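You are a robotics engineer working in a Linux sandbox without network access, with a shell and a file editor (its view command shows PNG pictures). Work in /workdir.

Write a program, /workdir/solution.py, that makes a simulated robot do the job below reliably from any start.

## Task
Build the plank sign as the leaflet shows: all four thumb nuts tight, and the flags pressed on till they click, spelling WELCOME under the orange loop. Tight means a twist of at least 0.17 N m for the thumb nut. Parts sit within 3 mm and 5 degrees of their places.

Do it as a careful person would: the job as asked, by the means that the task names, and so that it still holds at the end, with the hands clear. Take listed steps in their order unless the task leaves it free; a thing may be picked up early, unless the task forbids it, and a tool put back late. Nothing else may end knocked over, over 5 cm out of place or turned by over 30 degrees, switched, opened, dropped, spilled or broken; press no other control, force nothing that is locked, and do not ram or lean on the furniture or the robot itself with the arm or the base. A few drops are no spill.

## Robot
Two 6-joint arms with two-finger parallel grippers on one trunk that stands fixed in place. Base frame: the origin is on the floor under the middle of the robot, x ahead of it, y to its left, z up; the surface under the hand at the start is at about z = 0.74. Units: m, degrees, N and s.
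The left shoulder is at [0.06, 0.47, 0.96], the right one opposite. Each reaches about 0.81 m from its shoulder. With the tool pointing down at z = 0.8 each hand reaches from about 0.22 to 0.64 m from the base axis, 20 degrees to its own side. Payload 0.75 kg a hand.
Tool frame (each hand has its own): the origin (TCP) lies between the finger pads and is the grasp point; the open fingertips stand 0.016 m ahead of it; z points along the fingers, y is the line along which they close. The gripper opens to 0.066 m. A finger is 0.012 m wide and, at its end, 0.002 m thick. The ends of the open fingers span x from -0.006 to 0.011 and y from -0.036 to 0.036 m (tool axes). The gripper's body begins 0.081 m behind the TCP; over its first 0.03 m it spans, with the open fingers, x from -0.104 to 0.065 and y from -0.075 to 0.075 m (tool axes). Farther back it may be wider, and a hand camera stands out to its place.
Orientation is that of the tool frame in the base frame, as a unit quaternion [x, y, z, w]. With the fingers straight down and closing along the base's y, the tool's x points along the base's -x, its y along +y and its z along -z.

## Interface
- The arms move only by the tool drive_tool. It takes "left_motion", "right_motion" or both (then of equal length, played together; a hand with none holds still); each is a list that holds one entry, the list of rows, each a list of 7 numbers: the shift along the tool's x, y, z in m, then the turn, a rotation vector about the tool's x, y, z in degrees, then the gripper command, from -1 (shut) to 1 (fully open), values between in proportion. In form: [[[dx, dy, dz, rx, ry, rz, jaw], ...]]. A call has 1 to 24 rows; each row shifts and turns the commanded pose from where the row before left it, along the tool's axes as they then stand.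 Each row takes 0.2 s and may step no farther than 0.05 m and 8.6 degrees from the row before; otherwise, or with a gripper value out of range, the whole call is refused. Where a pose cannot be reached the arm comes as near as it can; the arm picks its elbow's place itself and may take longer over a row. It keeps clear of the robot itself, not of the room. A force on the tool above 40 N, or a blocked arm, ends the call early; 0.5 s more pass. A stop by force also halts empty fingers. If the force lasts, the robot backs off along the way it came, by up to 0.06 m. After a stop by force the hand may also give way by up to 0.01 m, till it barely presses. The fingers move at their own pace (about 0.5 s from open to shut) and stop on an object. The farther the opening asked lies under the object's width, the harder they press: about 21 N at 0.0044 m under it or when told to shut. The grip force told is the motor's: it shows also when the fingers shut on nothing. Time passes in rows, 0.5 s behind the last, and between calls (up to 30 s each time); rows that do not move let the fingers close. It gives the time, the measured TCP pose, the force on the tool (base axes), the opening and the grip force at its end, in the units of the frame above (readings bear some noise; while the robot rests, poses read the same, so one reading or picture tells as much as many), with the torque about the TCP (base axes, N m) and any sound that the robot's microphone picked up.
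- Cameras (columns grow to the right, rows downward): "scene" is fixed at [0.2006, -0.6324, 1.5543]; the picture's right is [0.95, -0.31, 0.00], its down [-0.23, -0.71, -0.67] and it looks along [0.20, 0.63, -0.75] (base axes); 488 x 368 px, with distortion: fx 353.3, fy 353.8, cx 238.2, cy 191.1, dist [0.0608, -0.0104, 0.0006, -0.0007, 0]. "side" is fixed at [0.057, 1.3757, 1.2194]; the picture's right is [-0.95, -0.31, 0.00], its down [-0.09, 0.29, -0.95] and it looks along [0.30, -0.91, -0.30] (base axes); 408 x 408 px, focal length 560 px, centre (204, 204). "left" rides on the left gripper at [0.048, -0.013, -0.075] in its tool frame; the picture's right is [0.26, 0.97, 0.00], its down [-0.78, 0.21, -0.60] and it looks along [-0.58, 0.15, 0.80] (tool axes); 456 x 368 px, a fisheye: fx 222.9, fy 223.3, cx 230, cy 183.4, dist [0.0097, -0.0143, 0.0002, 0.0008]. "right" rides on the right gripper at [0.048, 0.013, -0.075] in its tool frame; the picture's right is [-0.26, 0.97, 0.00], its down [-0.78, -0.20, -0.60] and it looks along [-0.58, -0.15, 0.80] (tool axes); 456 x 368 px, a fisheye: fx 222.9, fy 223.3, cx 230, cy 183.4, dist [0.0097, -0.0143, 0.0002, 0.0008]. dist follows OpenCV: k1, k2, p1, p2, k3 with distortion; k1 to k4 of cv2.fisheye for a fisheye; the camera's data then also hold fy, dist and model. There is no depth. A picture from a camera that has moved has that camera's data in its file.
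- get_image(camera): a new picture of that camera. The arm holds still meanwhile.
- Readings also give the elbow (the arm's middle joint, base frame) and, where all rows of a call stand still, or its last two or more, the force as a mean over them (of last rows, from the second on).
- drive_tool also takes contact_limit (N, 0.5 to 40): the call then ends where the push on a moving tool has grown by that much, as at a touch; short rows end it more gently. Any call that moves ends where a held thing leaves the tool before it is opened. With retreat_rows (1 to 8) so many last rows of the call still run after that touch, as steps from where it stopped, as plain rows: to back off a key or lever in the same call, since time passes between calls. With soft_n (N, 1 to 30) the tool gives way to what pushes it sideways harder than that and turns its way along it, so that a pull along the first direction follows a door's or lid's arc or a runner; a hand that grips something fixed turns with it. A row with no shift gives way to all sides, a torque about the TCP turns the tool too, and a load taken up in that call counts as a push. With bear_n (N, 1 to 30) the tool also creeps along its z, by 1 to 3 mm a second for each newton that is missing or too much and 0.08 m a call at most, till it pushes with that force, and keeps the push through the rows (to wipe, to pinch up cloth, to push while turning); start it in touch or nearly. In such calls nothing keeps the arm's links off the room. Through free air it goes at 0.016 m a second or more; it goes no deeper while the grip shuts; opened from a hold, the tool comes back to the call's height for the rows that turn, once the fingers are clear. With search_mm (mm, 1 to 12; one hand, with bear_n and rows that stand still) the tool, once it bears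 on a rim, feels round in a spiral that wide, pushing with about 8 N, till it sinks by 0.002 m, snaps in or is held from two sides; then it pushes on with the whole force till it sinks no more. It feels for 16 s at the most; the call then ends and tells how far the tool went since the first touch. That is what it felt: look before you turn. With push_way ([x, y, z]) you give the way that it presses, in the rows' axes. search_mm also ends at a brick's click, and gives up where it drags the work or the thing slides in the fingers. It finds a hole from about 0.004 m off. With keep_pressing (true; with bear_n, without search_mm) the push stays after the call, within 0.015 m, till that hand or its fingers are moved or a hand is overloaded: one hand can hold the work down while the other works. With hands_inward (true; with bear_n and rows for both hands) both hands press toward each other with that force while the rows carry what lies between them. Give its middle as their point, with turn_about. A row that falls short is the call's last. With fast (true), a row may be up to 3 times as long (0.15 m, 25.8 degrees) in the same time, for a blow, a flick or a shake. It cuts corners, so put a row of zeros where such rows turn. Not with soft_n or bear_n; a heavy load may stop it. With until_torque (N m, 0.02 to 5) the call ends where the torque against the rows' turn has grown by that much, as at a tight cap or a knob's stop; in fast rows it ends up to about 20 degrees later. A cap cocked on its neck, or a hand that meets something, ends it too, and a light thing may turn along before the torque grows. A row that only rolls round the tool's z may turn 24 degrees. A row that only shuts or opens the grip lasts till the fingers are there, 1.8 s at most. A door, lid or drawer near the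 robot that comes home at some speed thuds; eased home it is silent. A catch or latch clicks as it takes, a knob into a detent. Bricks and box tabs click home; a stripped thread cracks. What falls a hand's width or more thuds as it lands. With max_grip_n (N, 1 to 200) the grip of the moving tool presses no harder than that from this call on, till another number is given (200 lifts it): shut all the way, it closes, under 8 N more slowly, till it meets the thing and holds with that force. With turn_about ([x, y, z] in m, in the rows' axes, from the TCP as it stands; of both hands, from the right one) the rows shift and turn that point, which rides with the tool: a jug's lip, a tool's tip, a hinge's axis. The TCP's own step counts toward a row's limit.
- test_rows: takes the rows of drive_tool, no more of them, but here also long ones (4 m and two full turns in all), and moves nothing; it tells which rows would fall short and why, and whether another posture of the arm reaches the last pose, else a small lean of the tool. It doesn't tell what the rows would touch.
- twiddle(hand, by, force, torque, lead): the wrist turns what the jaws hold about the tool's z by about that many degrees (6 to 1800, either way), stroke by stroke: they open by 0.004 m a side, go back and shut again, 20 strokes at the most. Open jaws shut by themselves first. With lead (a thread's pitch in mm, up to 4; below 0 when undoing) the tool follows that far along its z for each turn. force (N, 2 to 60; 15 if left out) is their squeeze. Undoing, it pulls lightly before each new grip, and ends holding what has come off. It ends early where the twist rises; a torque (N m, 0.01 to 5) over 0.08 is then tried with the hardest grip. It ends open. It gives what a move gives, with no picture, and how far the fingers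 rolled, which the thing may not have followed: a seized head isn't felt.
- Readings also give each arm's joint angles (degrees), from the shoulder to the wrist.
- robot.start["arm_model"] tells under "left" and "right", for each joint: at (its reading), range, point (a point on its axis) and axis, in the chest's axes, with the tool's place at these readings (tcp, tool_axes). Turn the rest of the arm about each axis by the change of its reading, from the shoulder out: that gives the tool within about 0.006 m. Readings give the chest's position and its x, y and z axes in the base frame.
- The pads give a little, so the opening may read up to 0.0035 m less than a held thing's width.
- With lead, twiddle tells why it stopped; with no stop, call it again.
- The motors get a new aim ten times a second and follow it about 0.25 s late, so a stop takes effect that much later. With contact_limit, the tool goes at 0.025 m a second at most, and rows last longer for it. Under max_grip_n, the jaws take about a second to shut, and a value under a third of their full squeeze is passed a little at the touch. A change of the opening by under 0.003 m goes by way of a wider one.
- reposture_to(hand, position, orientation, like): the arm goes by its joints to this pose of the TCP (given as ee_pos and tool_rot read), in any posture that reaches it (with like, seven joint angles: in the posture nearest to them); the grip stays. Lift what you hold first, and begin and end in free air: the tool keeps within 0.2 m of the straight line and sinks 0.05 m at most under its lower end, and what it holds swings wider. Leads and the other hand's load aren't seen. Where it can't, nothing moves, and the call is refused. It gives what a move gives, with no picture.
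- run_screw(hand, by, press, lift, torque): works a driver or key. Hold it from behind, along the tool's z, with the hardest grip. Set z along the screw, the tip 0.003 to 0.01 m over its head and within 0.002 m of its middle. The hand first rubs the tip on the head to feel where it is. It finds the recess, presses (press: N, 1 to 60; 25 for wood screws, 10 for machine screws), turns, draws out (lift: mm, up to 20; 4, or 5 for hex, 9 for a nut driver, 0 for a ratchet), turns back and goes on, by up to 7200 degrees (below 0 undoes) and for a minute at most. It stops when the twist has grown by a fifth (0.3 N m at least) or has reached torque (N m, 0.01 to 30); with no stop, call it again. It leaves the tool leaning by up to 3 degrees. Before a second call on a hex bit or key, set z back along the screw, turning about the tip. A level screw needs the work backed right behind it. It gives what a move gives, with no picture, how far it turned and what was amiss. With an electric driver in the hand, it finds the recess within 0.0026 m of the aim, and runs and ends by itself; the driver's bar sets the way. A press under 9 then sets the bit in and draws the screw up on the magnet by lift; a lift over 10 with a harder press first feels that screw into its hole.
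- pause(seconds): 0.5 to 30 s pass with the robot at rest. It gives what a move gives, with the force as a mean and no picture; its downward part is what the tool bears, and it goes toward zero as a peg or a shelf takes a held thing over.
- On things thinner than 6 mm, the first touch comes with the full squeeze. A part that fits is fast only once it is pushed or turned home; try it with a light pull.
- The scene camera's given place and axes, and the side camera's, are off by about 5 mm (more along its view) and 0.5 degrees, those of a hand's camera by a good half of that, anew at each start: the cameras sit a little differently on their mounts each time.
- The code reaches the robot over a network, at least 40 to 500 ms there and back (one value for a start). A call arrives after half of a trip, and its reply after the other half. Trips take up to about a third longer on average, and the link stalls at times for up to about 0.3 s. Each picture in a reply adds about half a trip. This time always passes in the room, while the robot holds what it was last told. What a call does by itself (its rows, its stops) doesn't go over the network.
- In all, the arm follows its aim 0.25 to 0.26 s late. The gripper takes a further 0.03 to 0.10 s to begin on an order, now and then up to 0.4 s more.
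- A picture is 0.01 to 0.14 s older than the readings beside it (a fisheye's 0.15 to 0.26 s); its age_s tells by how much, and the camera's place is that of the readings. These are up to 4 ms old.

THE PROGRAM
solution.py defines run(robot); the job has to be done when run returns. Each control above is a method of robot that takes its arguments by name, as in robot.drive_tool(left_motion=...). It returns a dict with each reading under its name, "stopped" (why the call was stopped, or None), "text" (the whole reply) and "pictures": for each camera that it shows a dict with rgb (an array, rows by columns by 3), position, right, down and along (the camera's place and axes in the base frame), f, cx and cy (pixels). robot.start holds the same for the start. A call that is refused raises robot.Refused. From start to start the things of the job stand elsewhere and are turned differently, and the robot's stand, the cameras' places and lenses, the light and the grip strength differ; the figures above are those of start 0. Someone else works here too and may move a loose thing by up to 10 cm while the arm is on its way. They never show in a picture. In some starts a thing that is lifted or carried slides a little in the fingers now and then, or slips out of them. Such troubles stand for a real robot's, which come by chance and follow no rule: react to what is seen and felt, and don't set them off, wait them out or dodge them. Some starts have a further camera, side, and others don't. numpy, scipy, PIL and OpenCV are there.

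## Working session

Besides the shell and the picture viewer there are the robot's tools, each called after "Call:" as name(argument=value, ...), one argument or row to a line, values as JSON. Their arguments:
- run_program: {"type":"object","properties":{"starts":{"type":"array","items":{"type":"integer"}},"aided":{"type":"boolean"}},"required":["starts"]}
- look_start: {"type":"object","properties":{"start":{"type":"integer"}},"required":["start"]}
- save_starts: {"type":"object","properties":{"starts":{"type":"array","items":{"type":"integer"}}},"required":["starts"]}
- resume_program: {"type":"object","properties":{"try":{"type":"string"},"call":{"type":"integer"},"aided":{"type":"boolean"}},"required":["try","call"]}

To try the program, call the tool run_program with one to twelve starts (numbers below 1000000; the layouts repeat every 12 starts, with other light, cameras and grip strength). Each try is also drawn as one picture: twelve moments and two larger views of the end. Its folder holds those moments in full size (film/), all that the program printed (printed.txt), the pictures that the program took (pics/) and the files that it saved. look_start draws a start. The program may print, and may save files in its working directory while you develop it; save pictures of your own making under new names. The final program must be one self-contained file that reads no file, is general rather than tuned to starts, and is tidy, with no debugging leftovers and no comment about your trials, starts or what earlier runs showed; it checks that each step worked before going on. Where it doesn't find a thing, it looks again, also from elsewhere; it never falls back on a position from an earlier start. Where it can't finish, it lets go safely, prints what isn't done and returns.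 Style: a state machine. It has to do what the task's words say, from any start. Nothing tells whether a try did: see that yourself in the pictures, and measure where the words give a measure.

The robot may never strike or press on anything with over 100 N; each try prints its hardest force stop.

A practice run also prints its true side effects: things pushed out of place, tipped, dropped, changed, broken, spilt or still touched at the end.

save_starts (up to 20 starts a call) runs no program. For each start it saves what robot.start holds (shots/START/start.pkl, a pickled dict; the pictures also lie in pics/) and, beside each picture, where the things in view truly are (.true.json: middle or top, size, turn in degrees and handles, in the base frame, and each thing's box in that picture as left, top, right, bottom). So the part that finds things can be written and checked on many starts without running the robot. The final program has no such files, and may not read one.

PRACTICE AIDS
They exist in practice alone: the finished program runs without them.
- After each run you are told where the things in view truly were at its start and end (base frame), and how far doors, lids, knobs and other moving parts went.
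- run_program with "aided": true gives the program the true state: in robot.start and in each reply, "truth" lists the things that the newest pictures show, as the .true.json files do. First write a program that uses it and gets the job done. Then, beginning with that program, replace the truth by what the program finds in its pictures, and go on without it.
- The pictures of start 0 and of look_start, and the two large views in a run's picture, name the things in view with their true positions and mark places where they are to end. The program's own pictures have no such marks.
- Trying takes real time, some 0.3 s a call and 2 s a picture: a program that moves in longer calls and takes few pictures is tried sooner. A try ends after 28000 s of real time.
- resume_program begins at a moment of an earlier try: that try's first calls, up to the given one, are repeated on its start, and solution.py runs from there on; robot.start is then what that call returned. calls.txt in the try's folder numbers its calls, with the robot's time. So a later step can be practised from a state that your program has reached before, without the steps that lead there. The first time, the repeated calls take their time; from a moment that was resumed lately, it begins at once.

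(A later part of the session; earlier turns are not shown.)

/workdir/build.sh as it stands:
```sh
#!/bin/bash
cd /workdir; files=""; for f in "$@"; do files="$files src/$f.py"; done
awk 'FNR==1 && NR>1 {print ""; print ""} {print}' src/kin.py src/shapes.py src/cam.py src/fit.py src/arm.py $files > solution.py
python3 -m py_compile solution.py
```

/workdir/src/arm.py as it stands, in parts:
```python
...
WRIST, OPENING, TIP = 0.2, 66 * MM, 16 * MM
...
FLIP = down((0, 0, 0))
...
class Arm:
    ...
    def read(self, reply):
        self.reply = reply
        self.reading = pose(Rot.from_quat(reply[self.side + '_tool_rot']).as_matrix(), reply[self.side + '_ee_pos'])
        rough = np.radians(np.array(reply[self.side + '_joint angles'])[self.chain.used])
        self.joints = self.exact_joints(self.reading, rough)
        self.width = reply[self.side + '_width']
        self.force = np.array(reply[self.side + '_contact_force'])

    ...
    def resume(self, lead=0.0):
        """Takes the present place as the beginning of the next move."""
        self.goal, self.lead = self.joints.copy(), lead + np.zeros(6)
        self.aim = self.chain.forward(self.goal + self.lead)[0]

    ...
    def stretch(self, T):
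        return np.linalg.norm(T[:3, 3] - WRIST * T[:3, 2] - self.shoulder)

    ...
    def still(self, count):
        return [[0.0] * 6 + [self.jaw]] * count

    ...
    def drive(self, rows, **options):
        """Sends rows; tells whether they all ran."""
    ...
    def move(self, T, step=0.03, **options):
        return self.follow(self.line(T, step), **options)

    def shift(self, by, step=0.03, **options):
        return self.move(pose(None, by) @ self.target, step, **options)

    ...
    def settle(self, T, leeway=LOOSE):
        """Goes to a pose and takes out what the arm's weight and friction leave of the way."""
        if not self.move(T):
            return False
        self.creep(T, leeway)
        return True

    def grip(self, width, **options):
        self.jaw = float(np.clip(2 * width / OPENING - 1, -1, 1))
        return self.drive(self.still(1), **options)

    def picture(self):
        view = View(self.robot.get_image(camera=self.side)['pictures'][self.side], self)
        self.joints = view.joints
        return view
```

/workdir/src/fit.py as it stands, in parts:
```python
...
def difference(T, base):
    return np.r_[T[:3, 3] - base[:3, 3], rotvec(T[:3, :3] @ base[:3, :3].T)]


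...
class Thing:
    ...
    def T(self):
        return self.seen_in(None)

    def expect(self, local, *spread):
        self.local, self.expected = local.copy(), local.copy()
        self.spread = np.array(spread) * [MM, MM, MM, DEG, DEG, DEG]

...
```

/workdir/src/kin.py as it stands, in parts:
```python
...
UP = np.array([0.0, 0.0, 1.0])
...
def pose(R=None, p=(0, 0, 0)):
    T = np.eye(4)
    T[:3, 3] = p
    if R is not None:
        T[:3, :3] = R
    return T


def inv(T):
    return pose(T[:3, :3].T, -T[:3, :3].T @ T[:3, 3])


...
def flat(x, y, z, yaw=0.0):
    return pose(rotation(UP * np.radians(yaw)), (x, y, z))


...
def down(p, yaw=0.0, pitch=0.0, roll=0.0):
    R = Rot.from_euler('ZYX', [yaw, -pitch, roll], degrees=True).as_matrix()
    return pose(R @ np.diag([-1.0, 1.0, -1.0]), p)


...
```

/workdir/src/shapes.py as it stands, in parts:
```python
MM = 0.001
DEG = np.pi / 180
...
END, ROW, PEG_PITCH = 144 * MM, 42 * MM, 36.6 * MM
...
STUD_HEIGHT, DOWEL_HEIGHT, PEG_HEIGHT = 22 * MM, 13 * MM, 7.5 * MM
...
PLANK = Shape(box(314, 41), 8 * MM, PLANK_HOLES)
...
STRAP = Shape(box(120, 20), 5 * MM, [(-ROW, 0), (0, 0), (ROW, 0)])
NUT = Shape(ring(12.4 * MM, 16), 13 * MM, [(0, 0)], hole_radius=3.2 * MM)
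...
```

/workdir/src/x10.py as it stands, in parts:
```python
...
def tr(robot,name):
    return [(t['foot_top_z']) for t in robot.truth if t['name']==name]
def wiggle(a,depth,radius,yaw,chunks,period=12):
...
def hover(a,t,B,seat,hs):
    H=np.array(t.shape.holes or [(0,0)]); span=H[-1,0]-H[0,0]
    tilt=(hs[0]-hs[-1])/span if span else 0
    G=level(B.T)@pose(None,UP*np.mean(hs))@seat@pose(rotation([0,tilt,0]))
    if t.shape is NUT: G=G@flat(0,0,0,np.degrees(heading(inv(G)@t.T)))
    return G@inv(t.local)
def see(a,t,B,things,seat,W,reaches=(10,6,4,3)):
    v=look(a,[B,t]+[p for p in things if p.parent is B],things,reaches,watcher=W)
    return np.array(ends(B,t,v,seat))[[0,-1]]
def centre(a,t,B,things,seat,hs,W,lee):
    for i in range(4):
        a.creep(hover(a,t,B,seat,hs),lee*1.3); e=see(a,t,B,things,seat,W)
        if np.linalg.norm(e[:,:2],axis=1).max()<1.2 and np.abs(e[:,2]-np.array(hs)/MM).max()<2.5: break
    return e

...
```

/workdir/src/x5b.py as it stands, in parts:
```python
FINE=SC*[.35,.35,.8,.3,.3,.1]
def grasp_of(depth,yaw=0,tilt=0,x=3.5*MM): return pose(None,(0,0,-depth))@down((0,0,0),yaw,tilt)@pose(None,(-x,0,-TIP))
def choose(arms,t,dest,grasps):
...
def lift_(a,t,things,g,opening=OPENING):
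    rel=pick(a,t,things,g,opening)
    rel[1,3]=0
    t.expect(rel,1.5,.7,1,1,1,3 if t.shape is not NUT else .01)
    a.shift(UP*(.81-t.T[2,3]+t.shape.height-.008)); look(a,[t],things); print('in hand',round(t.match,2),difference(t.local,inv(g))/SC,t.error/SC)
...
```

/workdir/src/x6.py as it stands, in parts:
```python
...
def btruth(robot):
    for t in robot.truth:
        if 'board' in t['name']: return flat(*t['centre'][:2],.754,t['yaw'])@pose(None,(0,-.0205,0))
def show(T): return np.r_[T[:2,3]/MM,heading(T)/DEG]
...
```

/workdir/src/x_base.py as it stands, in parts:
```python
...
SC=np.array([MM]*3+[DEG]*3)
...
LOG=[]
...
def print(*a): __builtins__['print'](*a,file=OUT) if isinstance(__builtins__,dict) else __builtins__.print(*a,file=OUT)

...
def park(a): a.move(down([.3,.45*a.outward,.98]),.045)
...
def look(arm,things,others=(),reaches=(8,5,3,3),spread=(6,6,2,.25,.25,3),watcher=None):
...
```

```bash
cd /workdir && for f in x_base x5b x6 x9 x10; do echo "#### $f"; cat src/$f.py; done
```

```text
#### x_base
import pickle, time
np.set_printoptions(precision=2,suppress=True,linewidth=200)
SC=np.array([MM]*3+[DEG]*3)
CALIBRATION = np.r_[[3 * DEG] * 6, [3 * MM] * 3, [1 * MM] * 3]
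LOG=[]
OUT=open('out.txt','w',buffering=1)
def print(*a): __builtins__['print'](*a,file=OUT) if isinstance(__builtins__,dict) else __builtins__.print(*a,file=OUT)

class Spy:
    def __init__(s,r): s.r=r; s.start=r.start; s.Refused=r.Refused; s.truth=r.start.get('truth'); s.say=False; LOG.append(dict(kind='start',start=r.start))
    def __getattr__(s,n):
        def f(**k):
            o=getattr(s.r,n)(**k)
            if 'truth' in o and n=='get_image': s.truth=o['truth']
            LOG.append(dict(kind=n,args=k,reply=o))
            t=' ; '.join(x for x in o['text'].split('\n') if not x.startswith(('left_','right_','clock','chest','left joints','right joints','stops so far','stopped in')))
            if n!='get_image' and (t or o['stopped']): print('  >',n,t,'|',o['stopped'])
            return o
        return f
def truth_things(truth):
    out=[]
    for t in truth:
        n=t['name']; x,y,z=t['centre']; yaw=t['yaw']; top=t['foot_top_z'][1]
        if 'board' in n: T=flat(x,y,.754,yaw)@pose(None,(0,-.0205,0)); s=BOARD
        elif 'black' in n: T=flat(x,y,top-.0075,yaw)@pose(None,(-.0085,0,0)); s=ARROW
        elif 'plank' in n: T=flat(x,y,top,yaw); s=PLANK
        elif 'strap' in n: T=flat(x,y,top,yaw+90); s=STRAP
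        elif 'nut' in n: T=flat(x,y,top,yaw); s=NUT
        else: T=flat(x,y,top,yaw); s=FLAG
        if t['tilt']: continue
        th=Thing(n,s); th.expect(T,3,3,.5,.05,.05,1); th.true=T
        out.append(th)
    return out
SURVEY={'left':[(.36,.06,-20),(.46,.17,-30),(.50,.38,0),(.50,.62,0),(.33,.62,0),(.33,.36,0),(.42,.32,-90),(.40,.2,70)],
        'right':[(.36,-.06,20),(.46,-.17,30),(.50,-.42,0),(.33,-.42,0),(.33,-.22,0),(.40,-.25,90),(.40,-.2,-70)]}
def park(a): a.move(down([.3,.45*a.outward,.98]),.045)
def survey(robot):
    arms={h:Arm(robot,h) for h in('left','right')}; views={}
    park(arms['right'])
    for h,a in arms.items():
        views[h]=[]
        for x,y,yaw in SURVEY[h]:
            try: a.move(down([x,y,.92],yaw,-15),.045)
            except Trouble as e: print(e); continue
            views[h].append(a.picture())
        park(a)
    return arms,views
def calibrate(arms,views,things):
    for h,a in arms.items():
        sh=mount_shift(views[h]); a.mount=pose(None,sh)@a.nominal_mount
        keep=[t.spread for t in things]
        for t in things: t.spread=t.spread*.02
        for v in views[h]: v.reckon(); v.spread=SC*[.7,.7,.7,.15,.15,.15]
        a.errors+=adjust(views[h],things,(30,20,12,8,5),shared={a:CALIBRATION})[a]
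        for t,k in zip(things,keep): t.spread=k
        for v in views[h]: v.reckon()
    c=adjust(views['left']+views['right'],things,(6,4,3),shared={a:CALIBRATION for a in arms.values()})
    for a in arms.values():
        a.errors+=c[a]; print(a.side,'mount',(a.mount-a.nominal_mount)[:3,3]/MM,a.errors[:6]/DEG,a.errors[6:]/MM)
    print([(t.name[:6],round(float(t.match),2)) for t in things])
def save(): pickle.dump(LOG,open('log.pkl','wb'))
def setup(robot):
    robot=Spy(robot); arms,views=survey(robot); things=truth_things(robot.start['truth']); t=time.time(); calibrate(arms,views,things); print('cal s',time.time()-t)
    return robot,arms['left'],arms['right'],things,{t.name:t for t in things}
def level(T): return flat(*T[:3,3],np.degrees(heading(T)))
def look(arm,things,others=(),reaches=(8,5,3,3),spread=(6,6,2,.25,.25,3),watcher=None):
    v=arm.picture(); vs=[v]
    if watcher:
        w=watcher.picture(); vs.append(w); old=getattr(watcher,'last',None)
        if old is not None and np.abs(old.joints-w.joints).max()<.05*DEG: w.reckoned=old.tool; w.spread=SC*[2,2,1.5,.2,.2,.2]
        else: w.spread=SC*[4,4,3,.4,.4,.5]
        watcher.last=w
    for t in things:
        if t.parent is None: t.expect(level(t.local),*spread)
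    adjust(vs,things,reaches,list(others)+arm.bodies)
    cv2.imwrite(f'o{len(LOG):04d}.jpg',np.hstack([draw(v) for v in vs]))
    return v
def draw(v,scale=2,gam=.8):
    im=np.ascontiguousarray(((v.rgb[:,:,::-1]/255)**gam*255*(0.55+0.45*v.clear[...,None])).astype(np.uint8)); im=cv2.resize(im,None,fx=scale,fy=scale,interpolation=cv2.INTER_CUBIC)
    for g in getattr(v,'groups',[]):
        u=v.project(apply(inv(v.T)@g.thing.seen_in(v),g.P))
        for p,h in zip((u+.5)*scale-.5,g.hit): cv2.circle(im,(int(p[0]*16),int(p[1]*16)),12,(255,255,0) if h else (0,0,255),-1,cv2.LINE_AA,4)
    return im
def pick(arm,t,things,grasp,opening=OPENING):
    """grasp: tool pose in the thing's frame"""
    arm.jaw=2*opening/OPENING-1
    arm.move(pose(None,UP*.06)@t.T@grasp); look(arm,[t],things,(14,8,4,3))
    for h,lee in((.018,LOOSE),(.010,LOOSE*.6)):
        arm.settle(pose(None,UP*h)@level(t.T)@grasp,lee); v=look(arm,[t],things); print('pick',t.name,round(t.match,2),difference(v.tool,level(t.T)@grasp)/SC,t.error/SC)
    arm.settle(level(t.T)@grasp,LOOSE*.7); rel=inv(arm.tool)@t.T; print('at grasp',difference(arm.tool,level(t.T)@grasp)/SC,arm.force)
    arm.grip(0); print('width',arm.width,arm.reply[arm.side+'_gripper_force'],difference(arm.tool,level(t.T)@grasp)/SC)
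    t.parent=arm; arm.held=t
    return rel
#### x5b
FINE=SC*[.35,.35,.8,.3,.3,.1]
def grasp_of(depth,yaw=0,tilt=0,x=3.5*MM): return pose(None,(0,0,-depth))@down((0,0,0),yaw,tilt)@pose(None,(-x,0,-TIP))
def choose(arms,t,dest,grasps):
    best=None
    for a in arms:
        for g in grasps:
            qs=[a.posture(pose(None,UP*h)@T@g) for T in (level(t.T),dest) for h in (0,.06)]
            if all(q is not None for q in qs):
                c=max(abs(q[5]) for q in qs)/20+max(a.stretch(T@g) for T in (t.T,dest))
                if best is None or c<best[0]: best=(c,a,g)
    return best[1:] if best else (None,None)
def lift_(a,t,things,g,opening=OPENING):
    rel=pick(a,t,things,g,opening)
    rel[1,3]=0
    t.expect(rel,1.5,.7,1,1,1,3 if t.shape is not NUT else .01)
    a.shift(UP*(.81-t.T[2,3]+t.shape.height-.008)); look(a,[t],things); print('in hand',round(t.match,2),difference(t.local,inv(g))/SC,t.error/SC)
def align(a,t,B,things,seat,h,watcher=None,lee=FINE):
    mounted=[p for p in things if p.parent is B]
    want=lambda h: level(B.T)@pose(None,UP*h)@seat@inv(t.local)
    a.move(want(.81-(B.T@seat)[2,3]+t.shape.height-.008)); look(a,[B,t]+mounted,things,(14,8,4,3),watcher=watcher)
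    a.move(want(h+.004))
    for i in range(10):
        v=look(a,[B,t]+mounted,things,watcher=watcher)
        e=difference(B.T@pose(None,UP*h)@seat@inv(t.local),v.tool)
        print(' ',i,round(B.match,2),round(t.match,2),'err',e/SC)
        if (np.abs(e)<lee*1.6).all(): break
        a.nudge(e,lee)
    a.resume(a.lead)
def sink(a,t,B,things,seat,steps,watcher=None):
    T0=a.tool; mounted=[p for p in things if p.parent is B]
    for d in steps:
        a.shift(-UP*d*MM,.001); v=look(a,[B,t]+mounted,things,watcher=watcher)
        print('  down',d,difference(a.tool,T0)[:3]/MM,a.force,'rel',difference(inv(B.T)@t.seen_in(v),seat)/SC)
    return difference(inv(B.T)@t.seen_in(v),seat)
def leave(a,t,B,things,seat,width):
    a.grip(width); t.parent=B; a.held=None; t.expect(seat,1,1,3,1,.5,2); t.mounted=True
    a.shift(UP*.045); a.grip(OPENING); mounted=[p for p in things if p.parent is B]
    look(a,[B]+mounted,things); print('placed',t.name,round(t.match,2),difference(t.local,seat)/SC); t.expect(t.local,.3,.3,.3,.1,.1,.3)
def run(robot):
    try: go(robot)
    finally: save()
def rest(robot,L,R,things,N,B):
    for name,y,top in (('purple plank',ROW,STUD_HEIGHT),('black plank',0,DOWEL_HEIGHT),('green plank',-ROW,STUD_HEIGHT)):
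        P=N[name]; seat=flat(0,y,8*MM); a,g=choose([L],P,B.T@seat,[grasp_of(6*MM,y) for y in (0,180)])
        R.move(down([B.T[0,3]+.045,B.T[1,3]-.235,.86],0,-10))
        lift_(L,P,things,g); align(L,P,B,things,seat,top+.002,R)
        r=sink(L,P,B,things,seat,(4,3,3),R)
        if r[2]>top-.003: print('NOT IN'); L.shift(UP*.02); return
        L.shift(-UP*max(r[2]-(.001 if y>0 else .008),0),.003); leave(L,P,B,things,seat,.05)
    park(R)
    straps=[t for t in things if t.shape is STRAP]
    for P,s in zip(straps,(1,-1)):
        seat=flat(s*END,0,13*MM,90); G=[grasp_of(4.5*MM,y) for y in (0,180)]
        a,g=choose([L],P,B.T@seat,G)
        if a is None:
            mid=flat(B.T[0,3]-.042,0,.754+.013,90)
            a,g=choose([L],P,mid,G); lift_(L,P,things,g,.04); L.move(pose(None,UP*.04)@mid@inv(P.local)); look(L,[B]+[p for p in things if p.parent is B],things)
            mid=flat(B.T[0,3]-.042,0,B.T[2,3]+.013,90); L.settle(pose(None,UP*.001)@mid@inv(P.local)); L.grip(.035); P.local=mid; P.parent=None; L.shift(UP*.06); park(L)
            a,g=choose([R],P,B.T@seat,G)
        lift_(a,P,things,g,.04); align(a,P,B,things,seat,.011,lee=SC*[.35,.35,.8,.4,.4,.3]); r=sink(a,P,B,things,seat,(4,3,3))
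        if r[2]>.006: print('NOT IN'); a.shift(UP*.02); return
        leave(a,P,B,things,seat,.03)
    park(L)
    nuts=sorted([t for t in things if t.shape is NUT],key=lambda t:R.stretch(t.T@FLIP))
    for P,k in zip(nuts,(1,-1)):
        seat=flat(-END,k*ROW,26*MM); P.local=flat(*P.T[:3,3],-90)
        a,g=choose([R],P,B.T@seat@flat(0,0,0,180),[grasp_of(10*MM,y,0,0) for y in (90,)]); seat=seat@flat(0,0,0,180)
        lift_(a,P,things,g,.045); align(a,P,B,things,seat,.011,lee=SC*[.3,.3,.8,.3,.3,3]); r=sink(a,P,B,things,seat,(2,2,2))
        for n in range(3):
            T0=a.tool; r=robot.twiddle(hand=a.side,by=1800,force=15,torque=.22,lead=1.0); a.read(r); a.resume(); print('twiddled',difference(a.tool,T0)/SC,a.width,a.force)
            if 'tight' in r['text'] or 'rose' in r['text'] or r['stopped']: break
        leave(a,P,B,things,seat,.04)
    for name,k in (('orange letter flag',-3),('cream letter flag',-2),('purple letter flag',-1)):
        P=N[name]; seat=flat(k*PEG_PITCH,0,20*MM); a,g=choose([R],P,B.T@seat,[grasp_of(8*MM,y) for y in (90,-90)])
        if a is None: print('skip',name); continue
        lift_(a,P,things,g); align(a,P,B,things,seat,.0095,lee=SC*[.35,.35,.8,.4,.4,.6]); r=sink(a,P,B,things,seat,(4,3,3,3,3)); a.shift(UP*.005)
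        leave(a,P,B,things,seat,.056)
    park(R); robot.get_image(camera='scene')
#### x6
def trail(T,pin,to,c=.14):
    out=[]
    n=int(np.linalg.norm(to-apply(T,pin))/.004)+1
    for k in range(n):
        p=apply(T,pin); r=(p-T[:3,3])[:2]; d=((to-p)/(n-k))[:2]; t=np.array([-r[1],r[0]])
        f=np.linalg.solve(np.eye(2)+np.outer(t,t)/c**2,d)
        T=shifted(T,np.r_[f,0,0,0,t@f/c**2]); out.append(T)
    return out
def btruth(robot):
    for t in robot.truth:
        if 'board' in t['name']: return flat(*t['centre'][:2],.754,t['yaw'])@pose(None,(0,-.0205,0))
def show(T): return np.r_[T[:2,3]/MM,heading(T)/DEG]
def pull(robot,a,B,things,pin,goal):
    p=apply(B.T,pin); out=p-a.shoulder; yaw=np.degrees(np.arctan2(out[1],out[0]))
    for tilt in (0,10,20,30,40):
        G=pose(None,p+UP*.005)@down((0,0,0),yaw,tilt)@pose(None,(-3.5*MM,0,-TIP))
        if a.posture(G) is not None and a.posture(pose(None,UP*.06)@G) is not None: break
    g=inv(B.T)@G; print('tilt',tilt)
    pick(a,B,things,g,.04); B.parent=None; a.held=None
    to=apply(goal,pin); to[2]=p[2]
    path=trail(level(B.T),pin,to); z=a.target[2,3]
    for T in path[14::15]+path[-1:]:
        G=T@g; G[2,3]=z
        ok=a.move(G,.005); a.picture(); print(ok,'pred',show(T),'true',show(btruth(robot)),a.force,a.width,(a.tool[2,3]-z)/MM)
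        if not ok: break
    a.grip(.04); B.local=btruth(robot); a.shift(UP*.06); look(a,[B],things,(14,8,4,3)); print('board',B.match,difference(B.T,goal)/SC); park(a)
def go(robot):
    robot,L,R,things,N=setup(robot)
    B=N['sign backing board']
    goal=flat(.35,.07,.754,90)
    pull(robot,R,B,things,np.array([-END,ROW,0]),flat(.35,.10,.754,90))
    pull(robot,L,B,things,np.array([END,ROW,0]),goal)
    rest(robot,L,R,things,N,B)
#### x9
def ends(B,t,v,seat):
    rel=inv(B.T)@t.seen_in(v)
    return [(apply(rel,[*h,0])-apply(seat,[*h,0]))/MM for h in (t.shape.holes or [(0,0)])]
def tr(robot,name):
    return [(t['foot_top_z']) for t in robot.truth if t['name']==name]
def wiggle(a,depth,radius,yaw,rows,period=6):
    T0=a.target; path=[]; q=a.goal
    for k in range(1,rows+1):
        ph=2*np.pi*k/period; env=min(1,k/3,(rows-k)/2)*(0.65+0.35*np.cos(ph/2.7))
        tilt=env*radius/(WRIST+TIP)*np.array([np.cos(ph),np.sin(ph),0])
        T=pose(None,-UP*depth*k/rows)@T0@pose(None,(0,0,-WRIST))@pose(rotation(tilt+UP*yaw*min(1,(rows-k)/2)*np.sin(ph*.73)))@pose(None,(0,0,WRIST))
        q=a.inverse(T,q); path.append(q)
    return a.follow(path)

def hover(a,t,B,seat,hs):
    H=np.array(t.shape.holes or [(0,0)]); span=H[-1,0]-H[0,0]
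    tilt=(hs[0]-hs[-1])/span if span else 0
    G=level(B.T)@pose(None,UP*np.mean(hs))@seat@pose(rotation([0,tilt,0]))
    if t.shape is NUT: G=G@flat(0,0,0,np.degrees(heading(inv(G)@t.T)))
    return G@inv(t.local)
def see(a,t,B,things,seat,W,reaches=(10,6,4,3)):
    v=look(a,[B,t]+[p for p in things if p.parent is B],things,reaches,watcher=W)
    return np.array(ends(B,t,v,seat))[[0,-1]]
def centre(a,t,B,things,seat,hs,W,lee):
    for i in range(4):
        a.creep(hover(a,t,B,seat,hs),lee*1.3); e=see(a,t,B,things,seat,W)
        if np.linalg.norm(e[:,:2],axis=1).max()<1.2 and np.abs(e[:,2]-np.array(hs)/MM).max()<2.5: break
    return e
def thread_on(robot,a,t,B,things,seat,tip,W=None,lee=FINE,mm=7,bear=4):
    t.expected=t.local.copy(); t.spread=SC*[1.5,.5,.7,1,6,1 if t.shape is not NUT else .01]
    h=.81-(B.T@seat)[2,3]+t.shape.height-.008
    a.move(hover(a,t,B,seat,[h,h])); see(a,t,B,things,seat,W,(14,8,4,3))
    a.move(hover(a,t,B,seat,[tip+.008]*2)); e=see(a,t,B,things,seat,W)
    for k in range(8):
        inn=e[:,2]<tip/MM-2
        if inn.all(): return e
        if inn.any():
            hs=np.where(inn,tip-.008,tip+.003); a.move(hover(a,t,B,seat,hs),.003); e0=centre(a,t,B,things,seat,hs,W,lee)
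            wiggle(a,.008,3*MM,3*MM/t.shape.holes[-1][0],66,8)
        else:
            hs=[tip+.005]*2; a.move(hover(a,t,B,seat,hs),.003); e0=centre(a,t,B,things,seat,hs,W,lee)
            f=a.force[2]; T0=a.tool
            a.shift(-UP*(e0[:,2].mean()*MM-tip+.002),.0015); print('   touch',a.force,difference(a.tool,T0)/SC); a.drive(a.still(3),bear_n=bear,search_mm=mm); a.resume(); print('   ',[x for x in a.reply['text'].split('\n') if not x.startswith(('left_','right_','clock','chest'))][1:],difference(a.tool,T0)/SC)
        e=see(a,t,B,things,seat,W,(14,10,6,4,3))
        print('try',inn,'from',*e0,'to',*e,tr(robot,t.name),a.force,round(B.match,2),round(t.match,2),difference(t.local,t.expected)/SC)
        if t.shape in (NUT,FLAG): return e
def leave(a,t,B,things,seat,width):
    a.grip(width); t.parent=B; a.held=None; t.expect(seat,1,1,3,1,.5,2 if t.shape is not NUT else .01); t.mounted=True
    a.shift(UP*.045); a.grip(OPENING); mounted=[p for p in things if p.parent is B]
    look(a,[B]+mounted,things,(12,8,5,3)); print('placed',t.name,round(t.match,2),difference(t.local,seat)/SC); t.expect(t.local,.3,.3,.3,.1,.1,.3)
def rest(robot,L,R,things,N,B):
    for name,y,top in (('purple plank',ROW,STUD_HEIGHT),('black plank',0,DOWEL_HEIGHT),('green plank',-ROW,STUD_HEIGHT)):
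        P=N[name]; seat=flat(0,y,8*MM); g=grasp_of(6*MM,0)
        if P.shape is PLANK: g=grasp_of(6*MM,180); P.local=P.local@flat(0,0,0,180)
        W=B.T@seat@pose(None,(-.245,0,0)); R.jaw=-.9
        R.move(down([W[0,3]+.015,W[1,3],.85],0,0))
        lift_(L,P,things,g); e=thread_on(robot,L,P,B,things,seat,top,R)
        if e is None: return
        low=.001 if y>0 else .007
        if e[:,2].mean()*MM>low: L.move(hover(L,P,B,seat,[low,low]),.003)
        leave(L,P,B,things,seat,.05); print(tr(robot,name))
    park(R)
    straps=[t for t in things if t.shape is STRAP]
    for P,s in zip(straps,(1,-1)):
        seat=flat(s*END,0,13*MM,90); G=[grasp_of(4.5*MM,y) for y in (0,180)]
        a,g=choose([L],P,B.T@seat,G)
        if a is None:
            mid=flat(B.T[0,3]-.042,0,.754+.013,90)
            a,g=choose([L],P,mid,G); lift_(L,P,things,g,.04); L.move(pose(None,UP*.04)@mid@inv(P.local)); look(L,[B]+[p for p in things if p.parent is B],things)
            mid=flat(B.T[0,3]-.042,0,B.T[2,3]+.013,90); L.settle(pose(None,UP*.001)@mid@inv(P.local)); L.grip(.035); P.local=mid; P.parent=None; L.shift(UP*.06); park(L)
            a,g=choose([R],P,B.T@seat,G)
        lift_(a,P,things,g,.04); e=thread_on(robot,a,P,B,things,seat,.014,lee=SC*[.35,.35,.8,.4,.4,.3])
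        if e is None: return
        a.move(hover(a,P,B,seat,[.001]*2),.003); leave(a,P,B,things,seat,.03); print(tr(robot,P.name))
    park(L)
    nuts=sorted([t for t in things if t.shape is NUT],key=lambda t:R.stretch(t.T@FLIP))
    for P,k in zip(nuts,(1,-1)):
        seat=flat(-END,k*ROW,26*MM,-90); P.local=flat(*P.T[:3,3],0)
        a,g=R,grasp_of(10*MM,0,0,0)
        lift_(a,P,things,g,.045); thread_on(robot,a,P,B,things,seat,.009,lee=SC*[.3,.3,.8,.3,.3,3],mm=5)
        for n in range(3):
            T0=a.tool; r=robot.twiddle(hand=a.side,by=1800,force=15,torque=.22,lead=1.0); a.read(r); a.resume(); a.picture(); print('twiddled',r['text'].replace('\n',' ; ')[-420:],difference(a.tool,T0)/SC,a.width,a.force,tr(robot,P.name),show(btruth(robot)))
            if 'tight' in r['text'] or 'rose' in r['text'] or r['stopped']: break
        leave(a,P,B,things,seat,.04)
    for name,k in (('orange letter flag',-3),('cream letter flag',-2),('purple letter flag',-1)):
        P=N[name]; seat=flat(k*PEG_PITCH,0,20*MM); a,g=choose([R],P,B.T@seat,[grasp_of(8*MM,y) for y in (90,-90)])
        if a is None: print('skip',name); continue
        lift_(a,P,things,g); thread_on(robot,a,P,B,things,seat,.0075,lee=SC*[.35,.35,.8,.4,.4,.6],mm=5,bear=15); a.shift(UP*.002)
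        leave(a,P,B,things,seat,.056); print(tr(robot,name))
    park(R); robot.get_image(camera='scene')
#### x10
def ends(B,t,v,seat):
    rel=inv(B.T)@t.seen_in(v)
    return [(apply(rel,[*h,0])-apply(seat,[*h,0]))/MM for h in (t.shape.holes or [(0,0)])]
def tr(robot,name):
    return [(t['foot_top_z']) for t in robot.truth if t['name']==name]
def wiggle(a,depth,radius,yaw,chunks,period=12):
    T0=a.target; rows=22*chunks; base=a.force[2]
    for c in range(chunks):
        path=[]; q=a.goal
        for k in range(22*c+1,22*c+23):
            ph=2*np.pi*k/period; env=min(1,(rows-k)/3)
            tilt=env*radius/(WRIST+TIP)*np.sin(ph)*np.array([np.cos(ph*.22),np.sin(ph*.22),0])
            T=pose(None,-UP*depth*k/rows)@T0@pose(None,(0,0,-WRIST))@pose(rotation(tilt+UP*yaw*env*k/rows*np.sin(ph*1.37)))@pose(None,(0,0,WRIST))
            q=a.inverse(T,q); path.append(q)
        if not a.follow(path) or a.force[2]-base>8: break
    return c
def hover(a,t,B,seat,hs):
    H=np.array(t.shape.holes or [(0,0)]); span=H[-1,0]-H[0,0]
    tilt=(hs[0]-hs[-1])/span if span else 0
    G=level(B.T)@pose(None,UP*np.mean(hs))@seat@pose(rotation([0,tilt,0]))
    if t.shape is NUT: G=G@flat(0,0,0,np.degrees(heading(inv(G)@t.T)))
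    return G@inv(t.local)
def see(a,t,B,things,seat,W,reaches=(10,6,4,3)):
    v=look(a,[B,t]+[p for p in things if p.parent is B],things,reaches,watcher=W)
    return np.array(ends(B,t,v,seat))[[0,-1]]
def centre(a,t,B,things,seat,hs,W,lee):
    for i in range(4):
        a.creep(hover(a,t,B,seat,hs),lee*1.3); e=see(a,t,B,things,seat,W)
        if np.linalg.norm(e[:,:2],axis=1).max()<1.2 and np.abs(e[:,2]-np.array(hs)/MM).max()<2.5: break
    return e

def rest(robot,L,R,things,N,B):
    name,y,tip='purple plank',ROW,STUD_HEIGHT
    P=N[name]; seat=flat(0,y,8*MM); g=grasp_of(5*MM,180); P.local=P.local@flat(0,0,0,180)
    W=B.T@seat@pose(None,(-.245,0,0)); R.jaw=-.9
    R.move(down([W[0,3]+.015,W[1,3],.85],0,0))
    lift_(L,P,things,g); t=P; a=L; W=R; lee=FINE
    t.expected=t.local.copy(); t.spread=SC*[1.5,.5,.7,1,6,1]
    a.move(hover(a,t,B,seat,[.048]*2)); see(a,t,B,things,seat,W,(14,8,4,3))
    for k in range(12):
        S=k%3; hs=np.array([[5,13],[5,13],[6,6]][S])*MM+tip
        a.move(hover(a,t,B,seat,hs+.002)); see(a,t,B,things,seat,W); e0=centre(a,t,B,things,seat,hs,W,lee)
        L.shift(-UP*(e0[:,2].min()-24)*MM,.0015); z0=tr(robot,name); e1=see(a,t,B,things,seat,W)
        if S==0: c=wiggle(L,.012,2.5*MM,.8*DEG,6)
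        if S==1: c=wiggle(L,.012,4*MM,1.2*DEG,6)
        if S==2: c=wiggle(L,.008,4*MM,1.2*DEG,5)
        e=see(a,t,B,things,seat,W,(14,10,6,4,3))
        print('S',S,c,'from',*e1.round(1),'to',*e.round(1),tr(robot,name),L.force[2],round(B.match,2),round(P.match,2),(difference(P.local,P.expected)/SC)[[0,2,4]])
        L.shift(UP*(tip+.014-e[:,2].mean()*MM),.004); see(a,t,B,things,seat,W,(14,10,6,4,3))
```

```bash
cd /workdir && cat dev.py w1.py mont.py; ls runs shots start0 start0/pics; cat shots/5/pics/*scene.true.json | head -c 3000
```

```text
import pickle,sys,glob
for f in ('kin','shapes','cam','fit','arm'): exec(open(f'/workdir/src/{f}.py').read())
from mont import mont
np.set_printoptions(precision=2,suppress=True,linewidth=200)
SC=np.array([MM]*3+[DEG]*3)
def draw(v,scale=2,gam=.8):
    im=np.ascontiguousarray(((v.rgb[:,:,::-1]/255)**gam*255*(0.55+0.45*v.clear[...,None])).astype(np.uint8)); im=cv2.resize(im,None,fx=scale,fy=scale,interpolation=cv2.INTER_CUBIC)
    for g in getattr(v,'groups',[]):
        u=v.project(apply(inv(v.T)@g.thing.seen_in(v),g.P))
        for p,h in zip((u+.5)*scale-.5,g.hit): cv2.circle(im,(int(p[0]*16),int(p[1]*16)),12,(255,255,0) if h else (0,0,255),-1,cv2.LINE_AA,4)
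    return im
def truth_things(truth):
    out=[]
    for t in truth:
        n=t['name']; x,y,z=t['centre']; yaw=t['yaw']; top=t['foot_top_z'][1]
        if 'board' in n: T=flat(x,y,.754,yaw)@pose(None,(0,-.0205,0)); s=BOARD
        elif 'black' in n: T=flat(x,y,top-.0075,yaw)@pose(None,(-.0085,0,0)); s=ARROW
        elif 'plank' in n: T=flat(x,y,top,yaw); s=PLANK
        elif 'strap' in n: T=flat(x,y,top,yaw+90); s=STRAP
        elif 'nut' in n: T=flat(x,y,top,yaw); s=NUT
        else: T=flat(x,y,top,yaw); s=FLAG
        if t['tilt']: continue
        th=Thing(n,s); th.expect(T,.4,.4,.3,.05,.05,.3)
        if s is BOARD: th.expect(T,1,1,3,.05,.05,.3)
        out.append(th)
    return out
class Replay:
        s.log=pickle.load(open(path,'rb')); s.start=s.log[0]['start']
    def views(s,arms):
        for i,l in enumerate(s.log[1:]):
            if l['kind']=='get_image':
                h=l['args']['camera']
                if h in arms:
                    v=View(l['reply']['pictures'][h],arms[h]); v.truth=l['reply'].get('truth'); v.index=i; v.note=l.get('note'); yield v
            elif 'reply' in l and 'left_ee_pos' in l['reply']:
                for a in arms.values(): a.read(l['reply'])
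def last(st):
    return sorted(glob.glob(f'/workdir/runs/*_start{st}'))[-1]
exec(open('dev.py').read())
rp=Replay('runs/014_start5/log.pkl'); arms={h:Arm(rp,h) for h in('left','right')}
txt=open('runs/014_start5/out.txt').read().split('\n')
import re
for l in txt[:4]:
    if ' mount ' in l:
        n=np.array([float(x) for x in re.findall(r'-?\d+\.\d*',l)]); a=arms[l.split()[0]]
        a.mount=pose(None,n[:3]*MM)@a.nominal_mount; a.errors=np.r_[n[3:9]*DEG,n[9:]*MM]
def level(T): return flat(*T[:3,3],np.degrees(heading(T)))
vs=[]
L,R=arms['left'],arms['right']
B=Thing('b',BOARD); B.expect(flat(.3393,.0669,.7555,85.66),3,3,2,.2,.2,.5)
P=Thing('p',PLANK); P.parent=L; g=pose(None,(0,0,-6*MM))@down((0,0,0),0,0)@pose(None,(-3.5*MM,0,-TIP)); P.expect(inv(g),1.5,.7,1,1,1,1)
prev=None; W=None; ims=[]
for v in rp.views(arms):
    if v.index<88 or v.index>132: continue
    if v.arm is L: prev=v; continue
    if W is None: v.spread=SC*[5,5,4,.4,.4,.6]; re_=(14,8,4,3)
    else: v.reckoned=W; v.spread=SC*[2,2,2,.2,.2,.2]; re_=(5,3,3)
    B.expect(level(B.local),2,2,1.5,.2,.2,.4)
    adjust([prev,v],[B,P],re_,L.bodies); W=v.tool
    rel=inv(B.T)@P.seen_in(prev)
    print(v.index,round(B.match,2),round(P.match,2),'B',B.T[:3,3]/MM,round(heading(B.T)/DEG,2),'W-B',(inv(B.T)@W)[:3,3]/MM,'hand',difference(P.local,inv(g))/SC,'ends',*[(apply(rel,[s*END,0,-.008])-[s*END,ROW,STUD_HEIGHT])/MM for s in(-1,1)])
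    ims.append(np.hstack([draw(prev),draw(v)]))
mont(ims[-3:-1],'v/a.png',1,1)
mont([cv2.resize(i[0:330,1400:1824],None,fx=1.4,fy=1.4,interpolation=cv2.INTER_CUBIC) for i in ims],'v/a.png',3,1)
for i,l in enumerate(rp.log):
    if 90<i<135 and l['kind']=='get_image': print(i-1,[(t['name'][:5],t['centre'],t['yaw'],t['tilt'],t['foot_top_z']) for t in l['reply']['truth'] if t['name'][:6] in('sign b','purple') and 'flag' not in t['name']])
import sys, cv2, numpy as np
def mont(paths, out, cols=3, scale=1.0):
    ims=[cv2.imread(p) if isinstance(p,str) else p for p in paths]
    ims=[cv2.resize(i,None,fx=scale,fy=scale,interpolation=cv2.INTER_CUBIC) for i in ims]
    h=max(i.shape[0] for i in ims); w=max(i.shape[1] for i in ims)
    rows=(len(ims)+cols-1)//cols
    M=np.zeros((rows*h,cols*w,3),np.uint8)
    for k,i in enumerate(ims):
        M[k//cols*h:k//cols*h+i.shape[0],k%cols*w:k%cols*w+i.shape[1]]=i
    cv2.imwrite(out,M)
if __name__=='__main__':
    mont(sys.argv[4:],sys.argv[1],int(sys.argv[2]),float(sys.argv[3]))
runs:
002_start7
003_start0
004_start0
005_start0
005_start2
005_start4
005_start7
005_start8
006_start7
008_start0
008_start4
008_start7
008_start8
009_start7
010_start0
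010_start6
011_start0
011_start4
011_start7
012_start5
013_start5
014_start5
015_start5
016_start17
016_start5
017_start17
017_start5
018_start17
018_start5

shots:
0
1
10
11
12
13
14
15
16
17
18
19
2
20
21
22
23
24
25
26
27
28
29
3
30
31
4
5
6
7
8
9

start0:
pics

start0/pics:
000_left.json
000_left.png
000_right.json
000_right.png
000_scene.json
000_scene.png
000_side.json
000_side.png
{"time_s": 0.0, "things": [{"name": "sign backing board", "centre": [0.481, 0.051, 0.758], "size": [0.31, 0.161, 0.036], "yaw": 43.0, "tilt": 0, "foot_top_z": [0.74, 0.776], "box": [167, 127, 285, 197]}, {"name": "purple plank", "centre": [0.473, 0.361, 0.76], "size": [0.314, 0.041, 0.008], "yaw": 5.0, "tilt": 0, "foot_top_z": [0.756, 0.764], "box": [127, 241, 268, 278]}, {"name": "black plank", "centre": [0.475, 0.43, 0.764], "size": [0.331, 0.041, 0.016], "yaw": 5.0, "tilt": 0, "foot_top_z": [0.756, 0.771], "box": [112, 267, 265, 308]}, {"name": "green plank", "centre": [0.479, 0.293, 0.76], "size": [0.314, 0.041, 0.008], "yaw": 5.0, "tilt": 0, "foot_top_z": [0.756, 0.764], "box": [137, 217, 272, 251]}, {"name": "end strap", "centre": [0.386, 0.483, 0.758], "size": [0.02, 0.12, 0.005], "yaw": -85.0, "tilt": 0, "foot_top_z": [0.756, 0.761], "box": [189, 311, 250, 331]}, {"name": "end strap", "centre": [0.545, 0.499, 0.758], "size": [0.02, 0.12, 0.005], "yaw": -85.0, "tilt": 0, "foot_top_z": [0.756, 0.761], "box": [112, 299, 173, 319]}, {"name": "thumb nut", "centre": [0.375, -0.347, 0.75], "size": [0.025, 0.025, 0.013], "yaw": -66.0, "tilt": 0, "foot_top_z": [0.744, 0.757], "box": [289, 84, 296, 91]}, {"name": "thumb nut", "centre": [0.556, -0.319, 0.75], "size": [0.025, 0.025, 0.013], "yaw": -139.0, "tilt": 0, "foot_top_z": [0.744, 0.757], "box": [234, 81, 241, 87]}, {"name": "thumb nut",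 "centre": [0.317, -0.22, 0.75], "size": [0.025, 0.025, 0.013], "yaw": -58.0, "tilt": 0, "foot_top_z": [0.744, 0.757], "box": [299, 109, 307, 117]}, {"name": "thumb nut", "centre": [0.397, -0.184, 0.75], "size": [0.025, 0.025, 0.013], "yaw": 9.0, "tilt": 0, "foot_top_z": [0.744, 0.757], "box": [272, 113, 281, 120]}, {"name": "orange letter flag", "centre": [0.446, -0.464, 0.746], "size": [0.032, 0.046, 0.012], "yaw": -48.0, "tilt": 0, "foot_top_z": [0.74, 0.752]}, {"name": "cream letter flag", "centre": [0.45, -0.341, 0.75], "size": [0.032, 0.046, 0.012], "yaw": -168.0, "tilt": 0, "foot_top_z": [0.744, 0.756], "box": [265, 80, 274, 91]}, {"name": "purple letter flag", "centre": [0.468, -0.185, 0.75], "size": [0.032, 0.046, 0.012], "yaw": 10.0, "tilt": 0, "foot_top_z": [0.744, 0.756], "box": [249, 107, 259, 119]}, {"name": "green letter flag", "centre": [0.264, -0.157, 0.746], "size": [0.032, 0.046, 0.012], "yaw": -154.0, "tilt": 0, "foot_top_z": [0.74, 0.752], "box": [310, 123, 325, 137]}, {"name": "yellow letter flag", "centre": [0.483, -0.277, 0.75], "size": [0.032, 0.046, 0.012], "yaw": -93.0, "tilt": 0, "foot_top_z": [0.744, 0.756], "box": [248, 90, 263, 100]}, {"name": "pink letter flag", "centre": [0.304, -0.395, 0.746], "size": [0.032, 0.046, 0.012], "yaw": -104.0, "tilt": 0, "foot_top_z": [0.74, 0.752], "box": [307, 78, 322, 88]}]}
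```

View /workdir/start0/pics/000_scene.png

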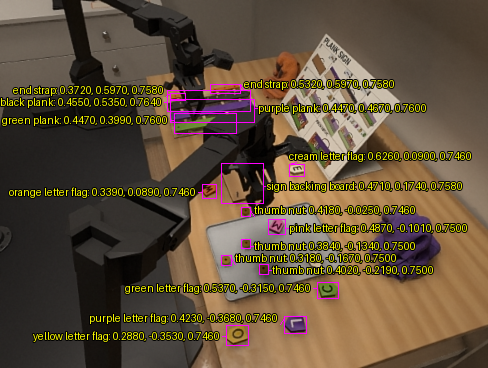

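```bash
cd /workdir && cat > src/x11.py <<'EOF'
def ncalls(): return len(LOG)-1
def txt(a): return [x for x in a.reply['text'].split('\n') if not x.startswith(('left_','right_','clock','chest','left joints','right joints','stops so far'))]
def thread_plank(robot,a,t,B,things,seat,tip,W,lee=FINE):
    t.expected=t.local.copy(); t.spread=SC*[1.5,.5,.7,1,6,1]
    a.move(hover(a,t,B,seat,[.048]*2)); e=see(a,t,B,things,seat,W,(14,8,4,3))
    for k in range(8):
        inn=e[:,2]<tip/MM-2.5
        if inn.all(): return e
        if inn.any():
            hs=np.where(inn,tip-.008,tip+.003); a.move(hover(a,t,B,seat,hs),.003); e0=centre(a,t,B,things,seat,hs,W,lee)
            c=wiggle(a,max(min(.008,e0[:,2].mean()*MM-.006),.002),3*MM,1.2*DEG,4)
        else:
            hs=np.array([5,13])*MM+tip
            a.move(hover(a,t,B,seat,hs+.002),.01); see(a,t,B,things,seat,W); e0=centre(a,t,B,things,seat,hs,W,lee)
            a.shift(-UP*(e0[:,2].min()*MM-tip-.002),.0015)
            c=wiggle(a,.012,4*MM,1.2*DEG,6)
        e=see(a,t,B,things,seat,W,(14,10,6,4,3))
        print('try',inn,c,'from',*e0.round(1),'to',*e.round(1),tr(robot,t.name),a.force,round(B.match,2),round(t.match,2))
def thread_small(robot,a,t,B,things,seat,tip,lee,how,W=None,bear=4):
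    hs=[tip+.005]*2
    a.move(hover(a,t,B,seat,[tip+.009]*2),.01); see(a,t,B,things,seat,W); e0=centre(a,t,B,things,seat,hs,W,lee)
    f=a.force[2]; T0=a.tool
    if how==0:
        a.shift(-UP*(e0[:,2].mean()*MM-tip+.002),.0015); e1=see(a,t,B,things,seat,W); a.drive(a.still(3),bear_n=bear,search_mm=5); a.resume(); c=txt(a)
    else:
        a.shift(-UP*(e0[:,2].mean()*MM-tip-.001),.0015); e1=see(a,t,B,things,seat,W); c=wiggle(a,.007,3*MM,1.5*DEG*(t.shape is STRAP),4)
    e=see(a,t,B,things,seat,W,(14,10,6,4,3))
    print('try',how,'from',*e1.round(1),'to',*e.round(1),tr(robot,t.name),a.force,round(B.match,2),round(t.match,2),(difference(t.local,t.expected)/SC).round(1))
    return e
def leave(a,t,B,things,seat,width):
    a.grip(width); t.parent=B; a.held=None; t.expect(seat,1,1,3,1,.5,2 if t.shape is not NUT else .01); t.mounted=True
    a.shift(UP*.045); a.grip(OPENING); mounted=[p for p in things if p.parent is B]
    look(a,[B]+mounted,things,(12,8,5,3)); print('placed',t.name,round(t.match,2),difference(t.local,seat)/SC,'call',ncalls()); t.expect(t.local,.3,.3,.3,.1,.1,.3)
def planks(robot,L,R,things,N,B):
    for name,y,top in (('purple plank',ROW,STUD_HEIGHT),('black plank',0,DOWEL_HEIGHT),('green plank',-ROW,STUD_HEIGHT)):
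        P=N[name]; seat=flat(0,y,8*MM); g=grasp_of(5*MM,0)
        if P.shape is PLANK: g=grasp_of(5*MM,180); P.local=P.local@flat(0,0,0,180)
        W=B.T@seat@pose(None,(-.245,0,0)); R.jaw=-.9
        R.move(down([W[0,3]+.015,W[1,3],.85],0,0))
        lift_(L,P,things,g); e=thread_plank(robot,L,P,B,things,seat,top,R)
        if e is None: return False
        low=.001 if y>0 else .0075
        if e[:,2].mean()*MM>low: L.move(hover(L,P,B,seat,[low,low]),.003)
        leave(L,P,B,things,seat,.05); print(tr(robot,name))
        if tr(robot,name)[0][0]>.756: return False
    park(R); return True
def straps(robot,L,R,things,N,B,trials=6):
    for P,s in zip([t for t in things if t.shape is STRAP],(1,-1)):
        seat=flat(s*END,0,13*MM,90); G=[grasp_of(4.5*MM,y) for y in (0,180)]
        a,g=choose([L],P,B.T@seat,G)
        if a is None:
            mid=flat(B.T[0,3]-.042,0,.754+.013,90)
            a,g=choose([L],P,mid,G); lift_(L,P,things,g,.04); L.move(pose(None,UP*.04)@mid@inv(P.local)); look(L,[B]+[p for p in things if p.parent is B],things)
            mid=flat(B.T[0,3]-.042,0,B.T[2,3]+.013,90); L.settle(pose(None,UP*.001)@mid@inv(P.local)); L.grip(.035); P.local=mid; P.parent=None; L.shift(UP*.06); park(L)
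            a,g=choose([R],P,B.T@seat,G)
        lift_(a,P,things,g,.04); P.expected=P.local.copy(); P.spread=SC*[1.5,.5,.7,1,6,1]
        a.move(hover(a,P,B,seat,[.04]*2)); see(a,P,B,things,seat,None,(14,8,4,3))
        for k in range(trials+4):
            e=thread_small(robot,a,P,B,things,seat,.014,SC*[.35,.35,.8,.4,.4,.3],k%2)
            if k>=trials-1 and (e[:,2]<11).all(): break
            a.shift(UP*(.022-e[:,2].mean()*MM),.003)
        else: return False
        a.move(hover(a,P,B,seat,[.001]*2),.003); leave(a,P,B,things,seat,.03); print(tr(robot,P.name))
    park(L); return True
def nuts(robot,L,R,things,N,B):
    for P,k in zip(sorted([t for t in things if t.shape is NUT],key=lambda t:R.stretch(t.T@FLIP)),(1,-1)):
        seat=flat(-END,k*ROW,26*MM,-90); P.local=flat(*P.T[:3,3],0)
        a,g=R,grasp_of(10*MM,0,0,0)
        lift_(a,P,things,g,.045); P.expected=P.local.copy(); P.spread=SC*[1.5,.5,.7,1,6,.01]
        a.move(hover(a,P,B,seat,[.04]*2)); see(a,P,B,things,seat,None,(14,8,4,3))
        print('before nut',ncalls())
        thread_small(robot,a,P,B,things,seat,.009,SC*[.3,.3,.8,.3,.3,3],int(k<0))
        for n in range(4):
            T0=a.tool; r=robot.twiddle(hand=a.side,by=1800,force=15,torque=.22,lead=1.0); a.read(r); a.resume(); a.picture(); print('twiddled',difference(a.tool,T0)/SC,a.width,a.force,tr(robot,P.name),show(btruth(robot)))
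            if 'tight' in r['text'] or 'rose' in r['text'] or r['stopped']: break
        leave(a,P,B,things,seat,.04)
def flags(robot,L,R,things,N,B):
    for name,k in (('orange letter flag',-3),('cream letter flag',-2),('purple letter flag',-1)):
        P=N[name]; seat=flat(k*PEG_PITCH,0,20*MM); a,g=choose([R],P,B.T@seat,[grasp_of(8*MM,y) for y in (90,-90)])
        if a is None: print('skip',name); continue
        lift_(a,P,things,g); P.expected=P.local.copy(); P.spread=SC*[1.5,.5,.7,1,6,1]
        a.move(hover(a,P,B,seat,[.04]*2)); see(a,P,B,things,seat,None,(14,8,4,3))
        thread_small(robot,a,P,B,things,seat,.0075,SC*[.35,.35,.8,.4,.4,.6],0,bear=15); a.shift(UP*.002)
        leave(a,P,B,things,seat,.056); print(tr(robot,name))
def rest(robot,L,R,things,N,B):
    if planks(robot,L,R,things,N,B) and straps(robot,L,R,things,N,B):
        nuts(robot,L,R,things,N,B); flags(robot,L,R,things,N,B)
    park(R); robot.get_image(camera='scene')
EOF
./build.sh x_base x5b x6 x10 x11
```

```text
(no output)
```

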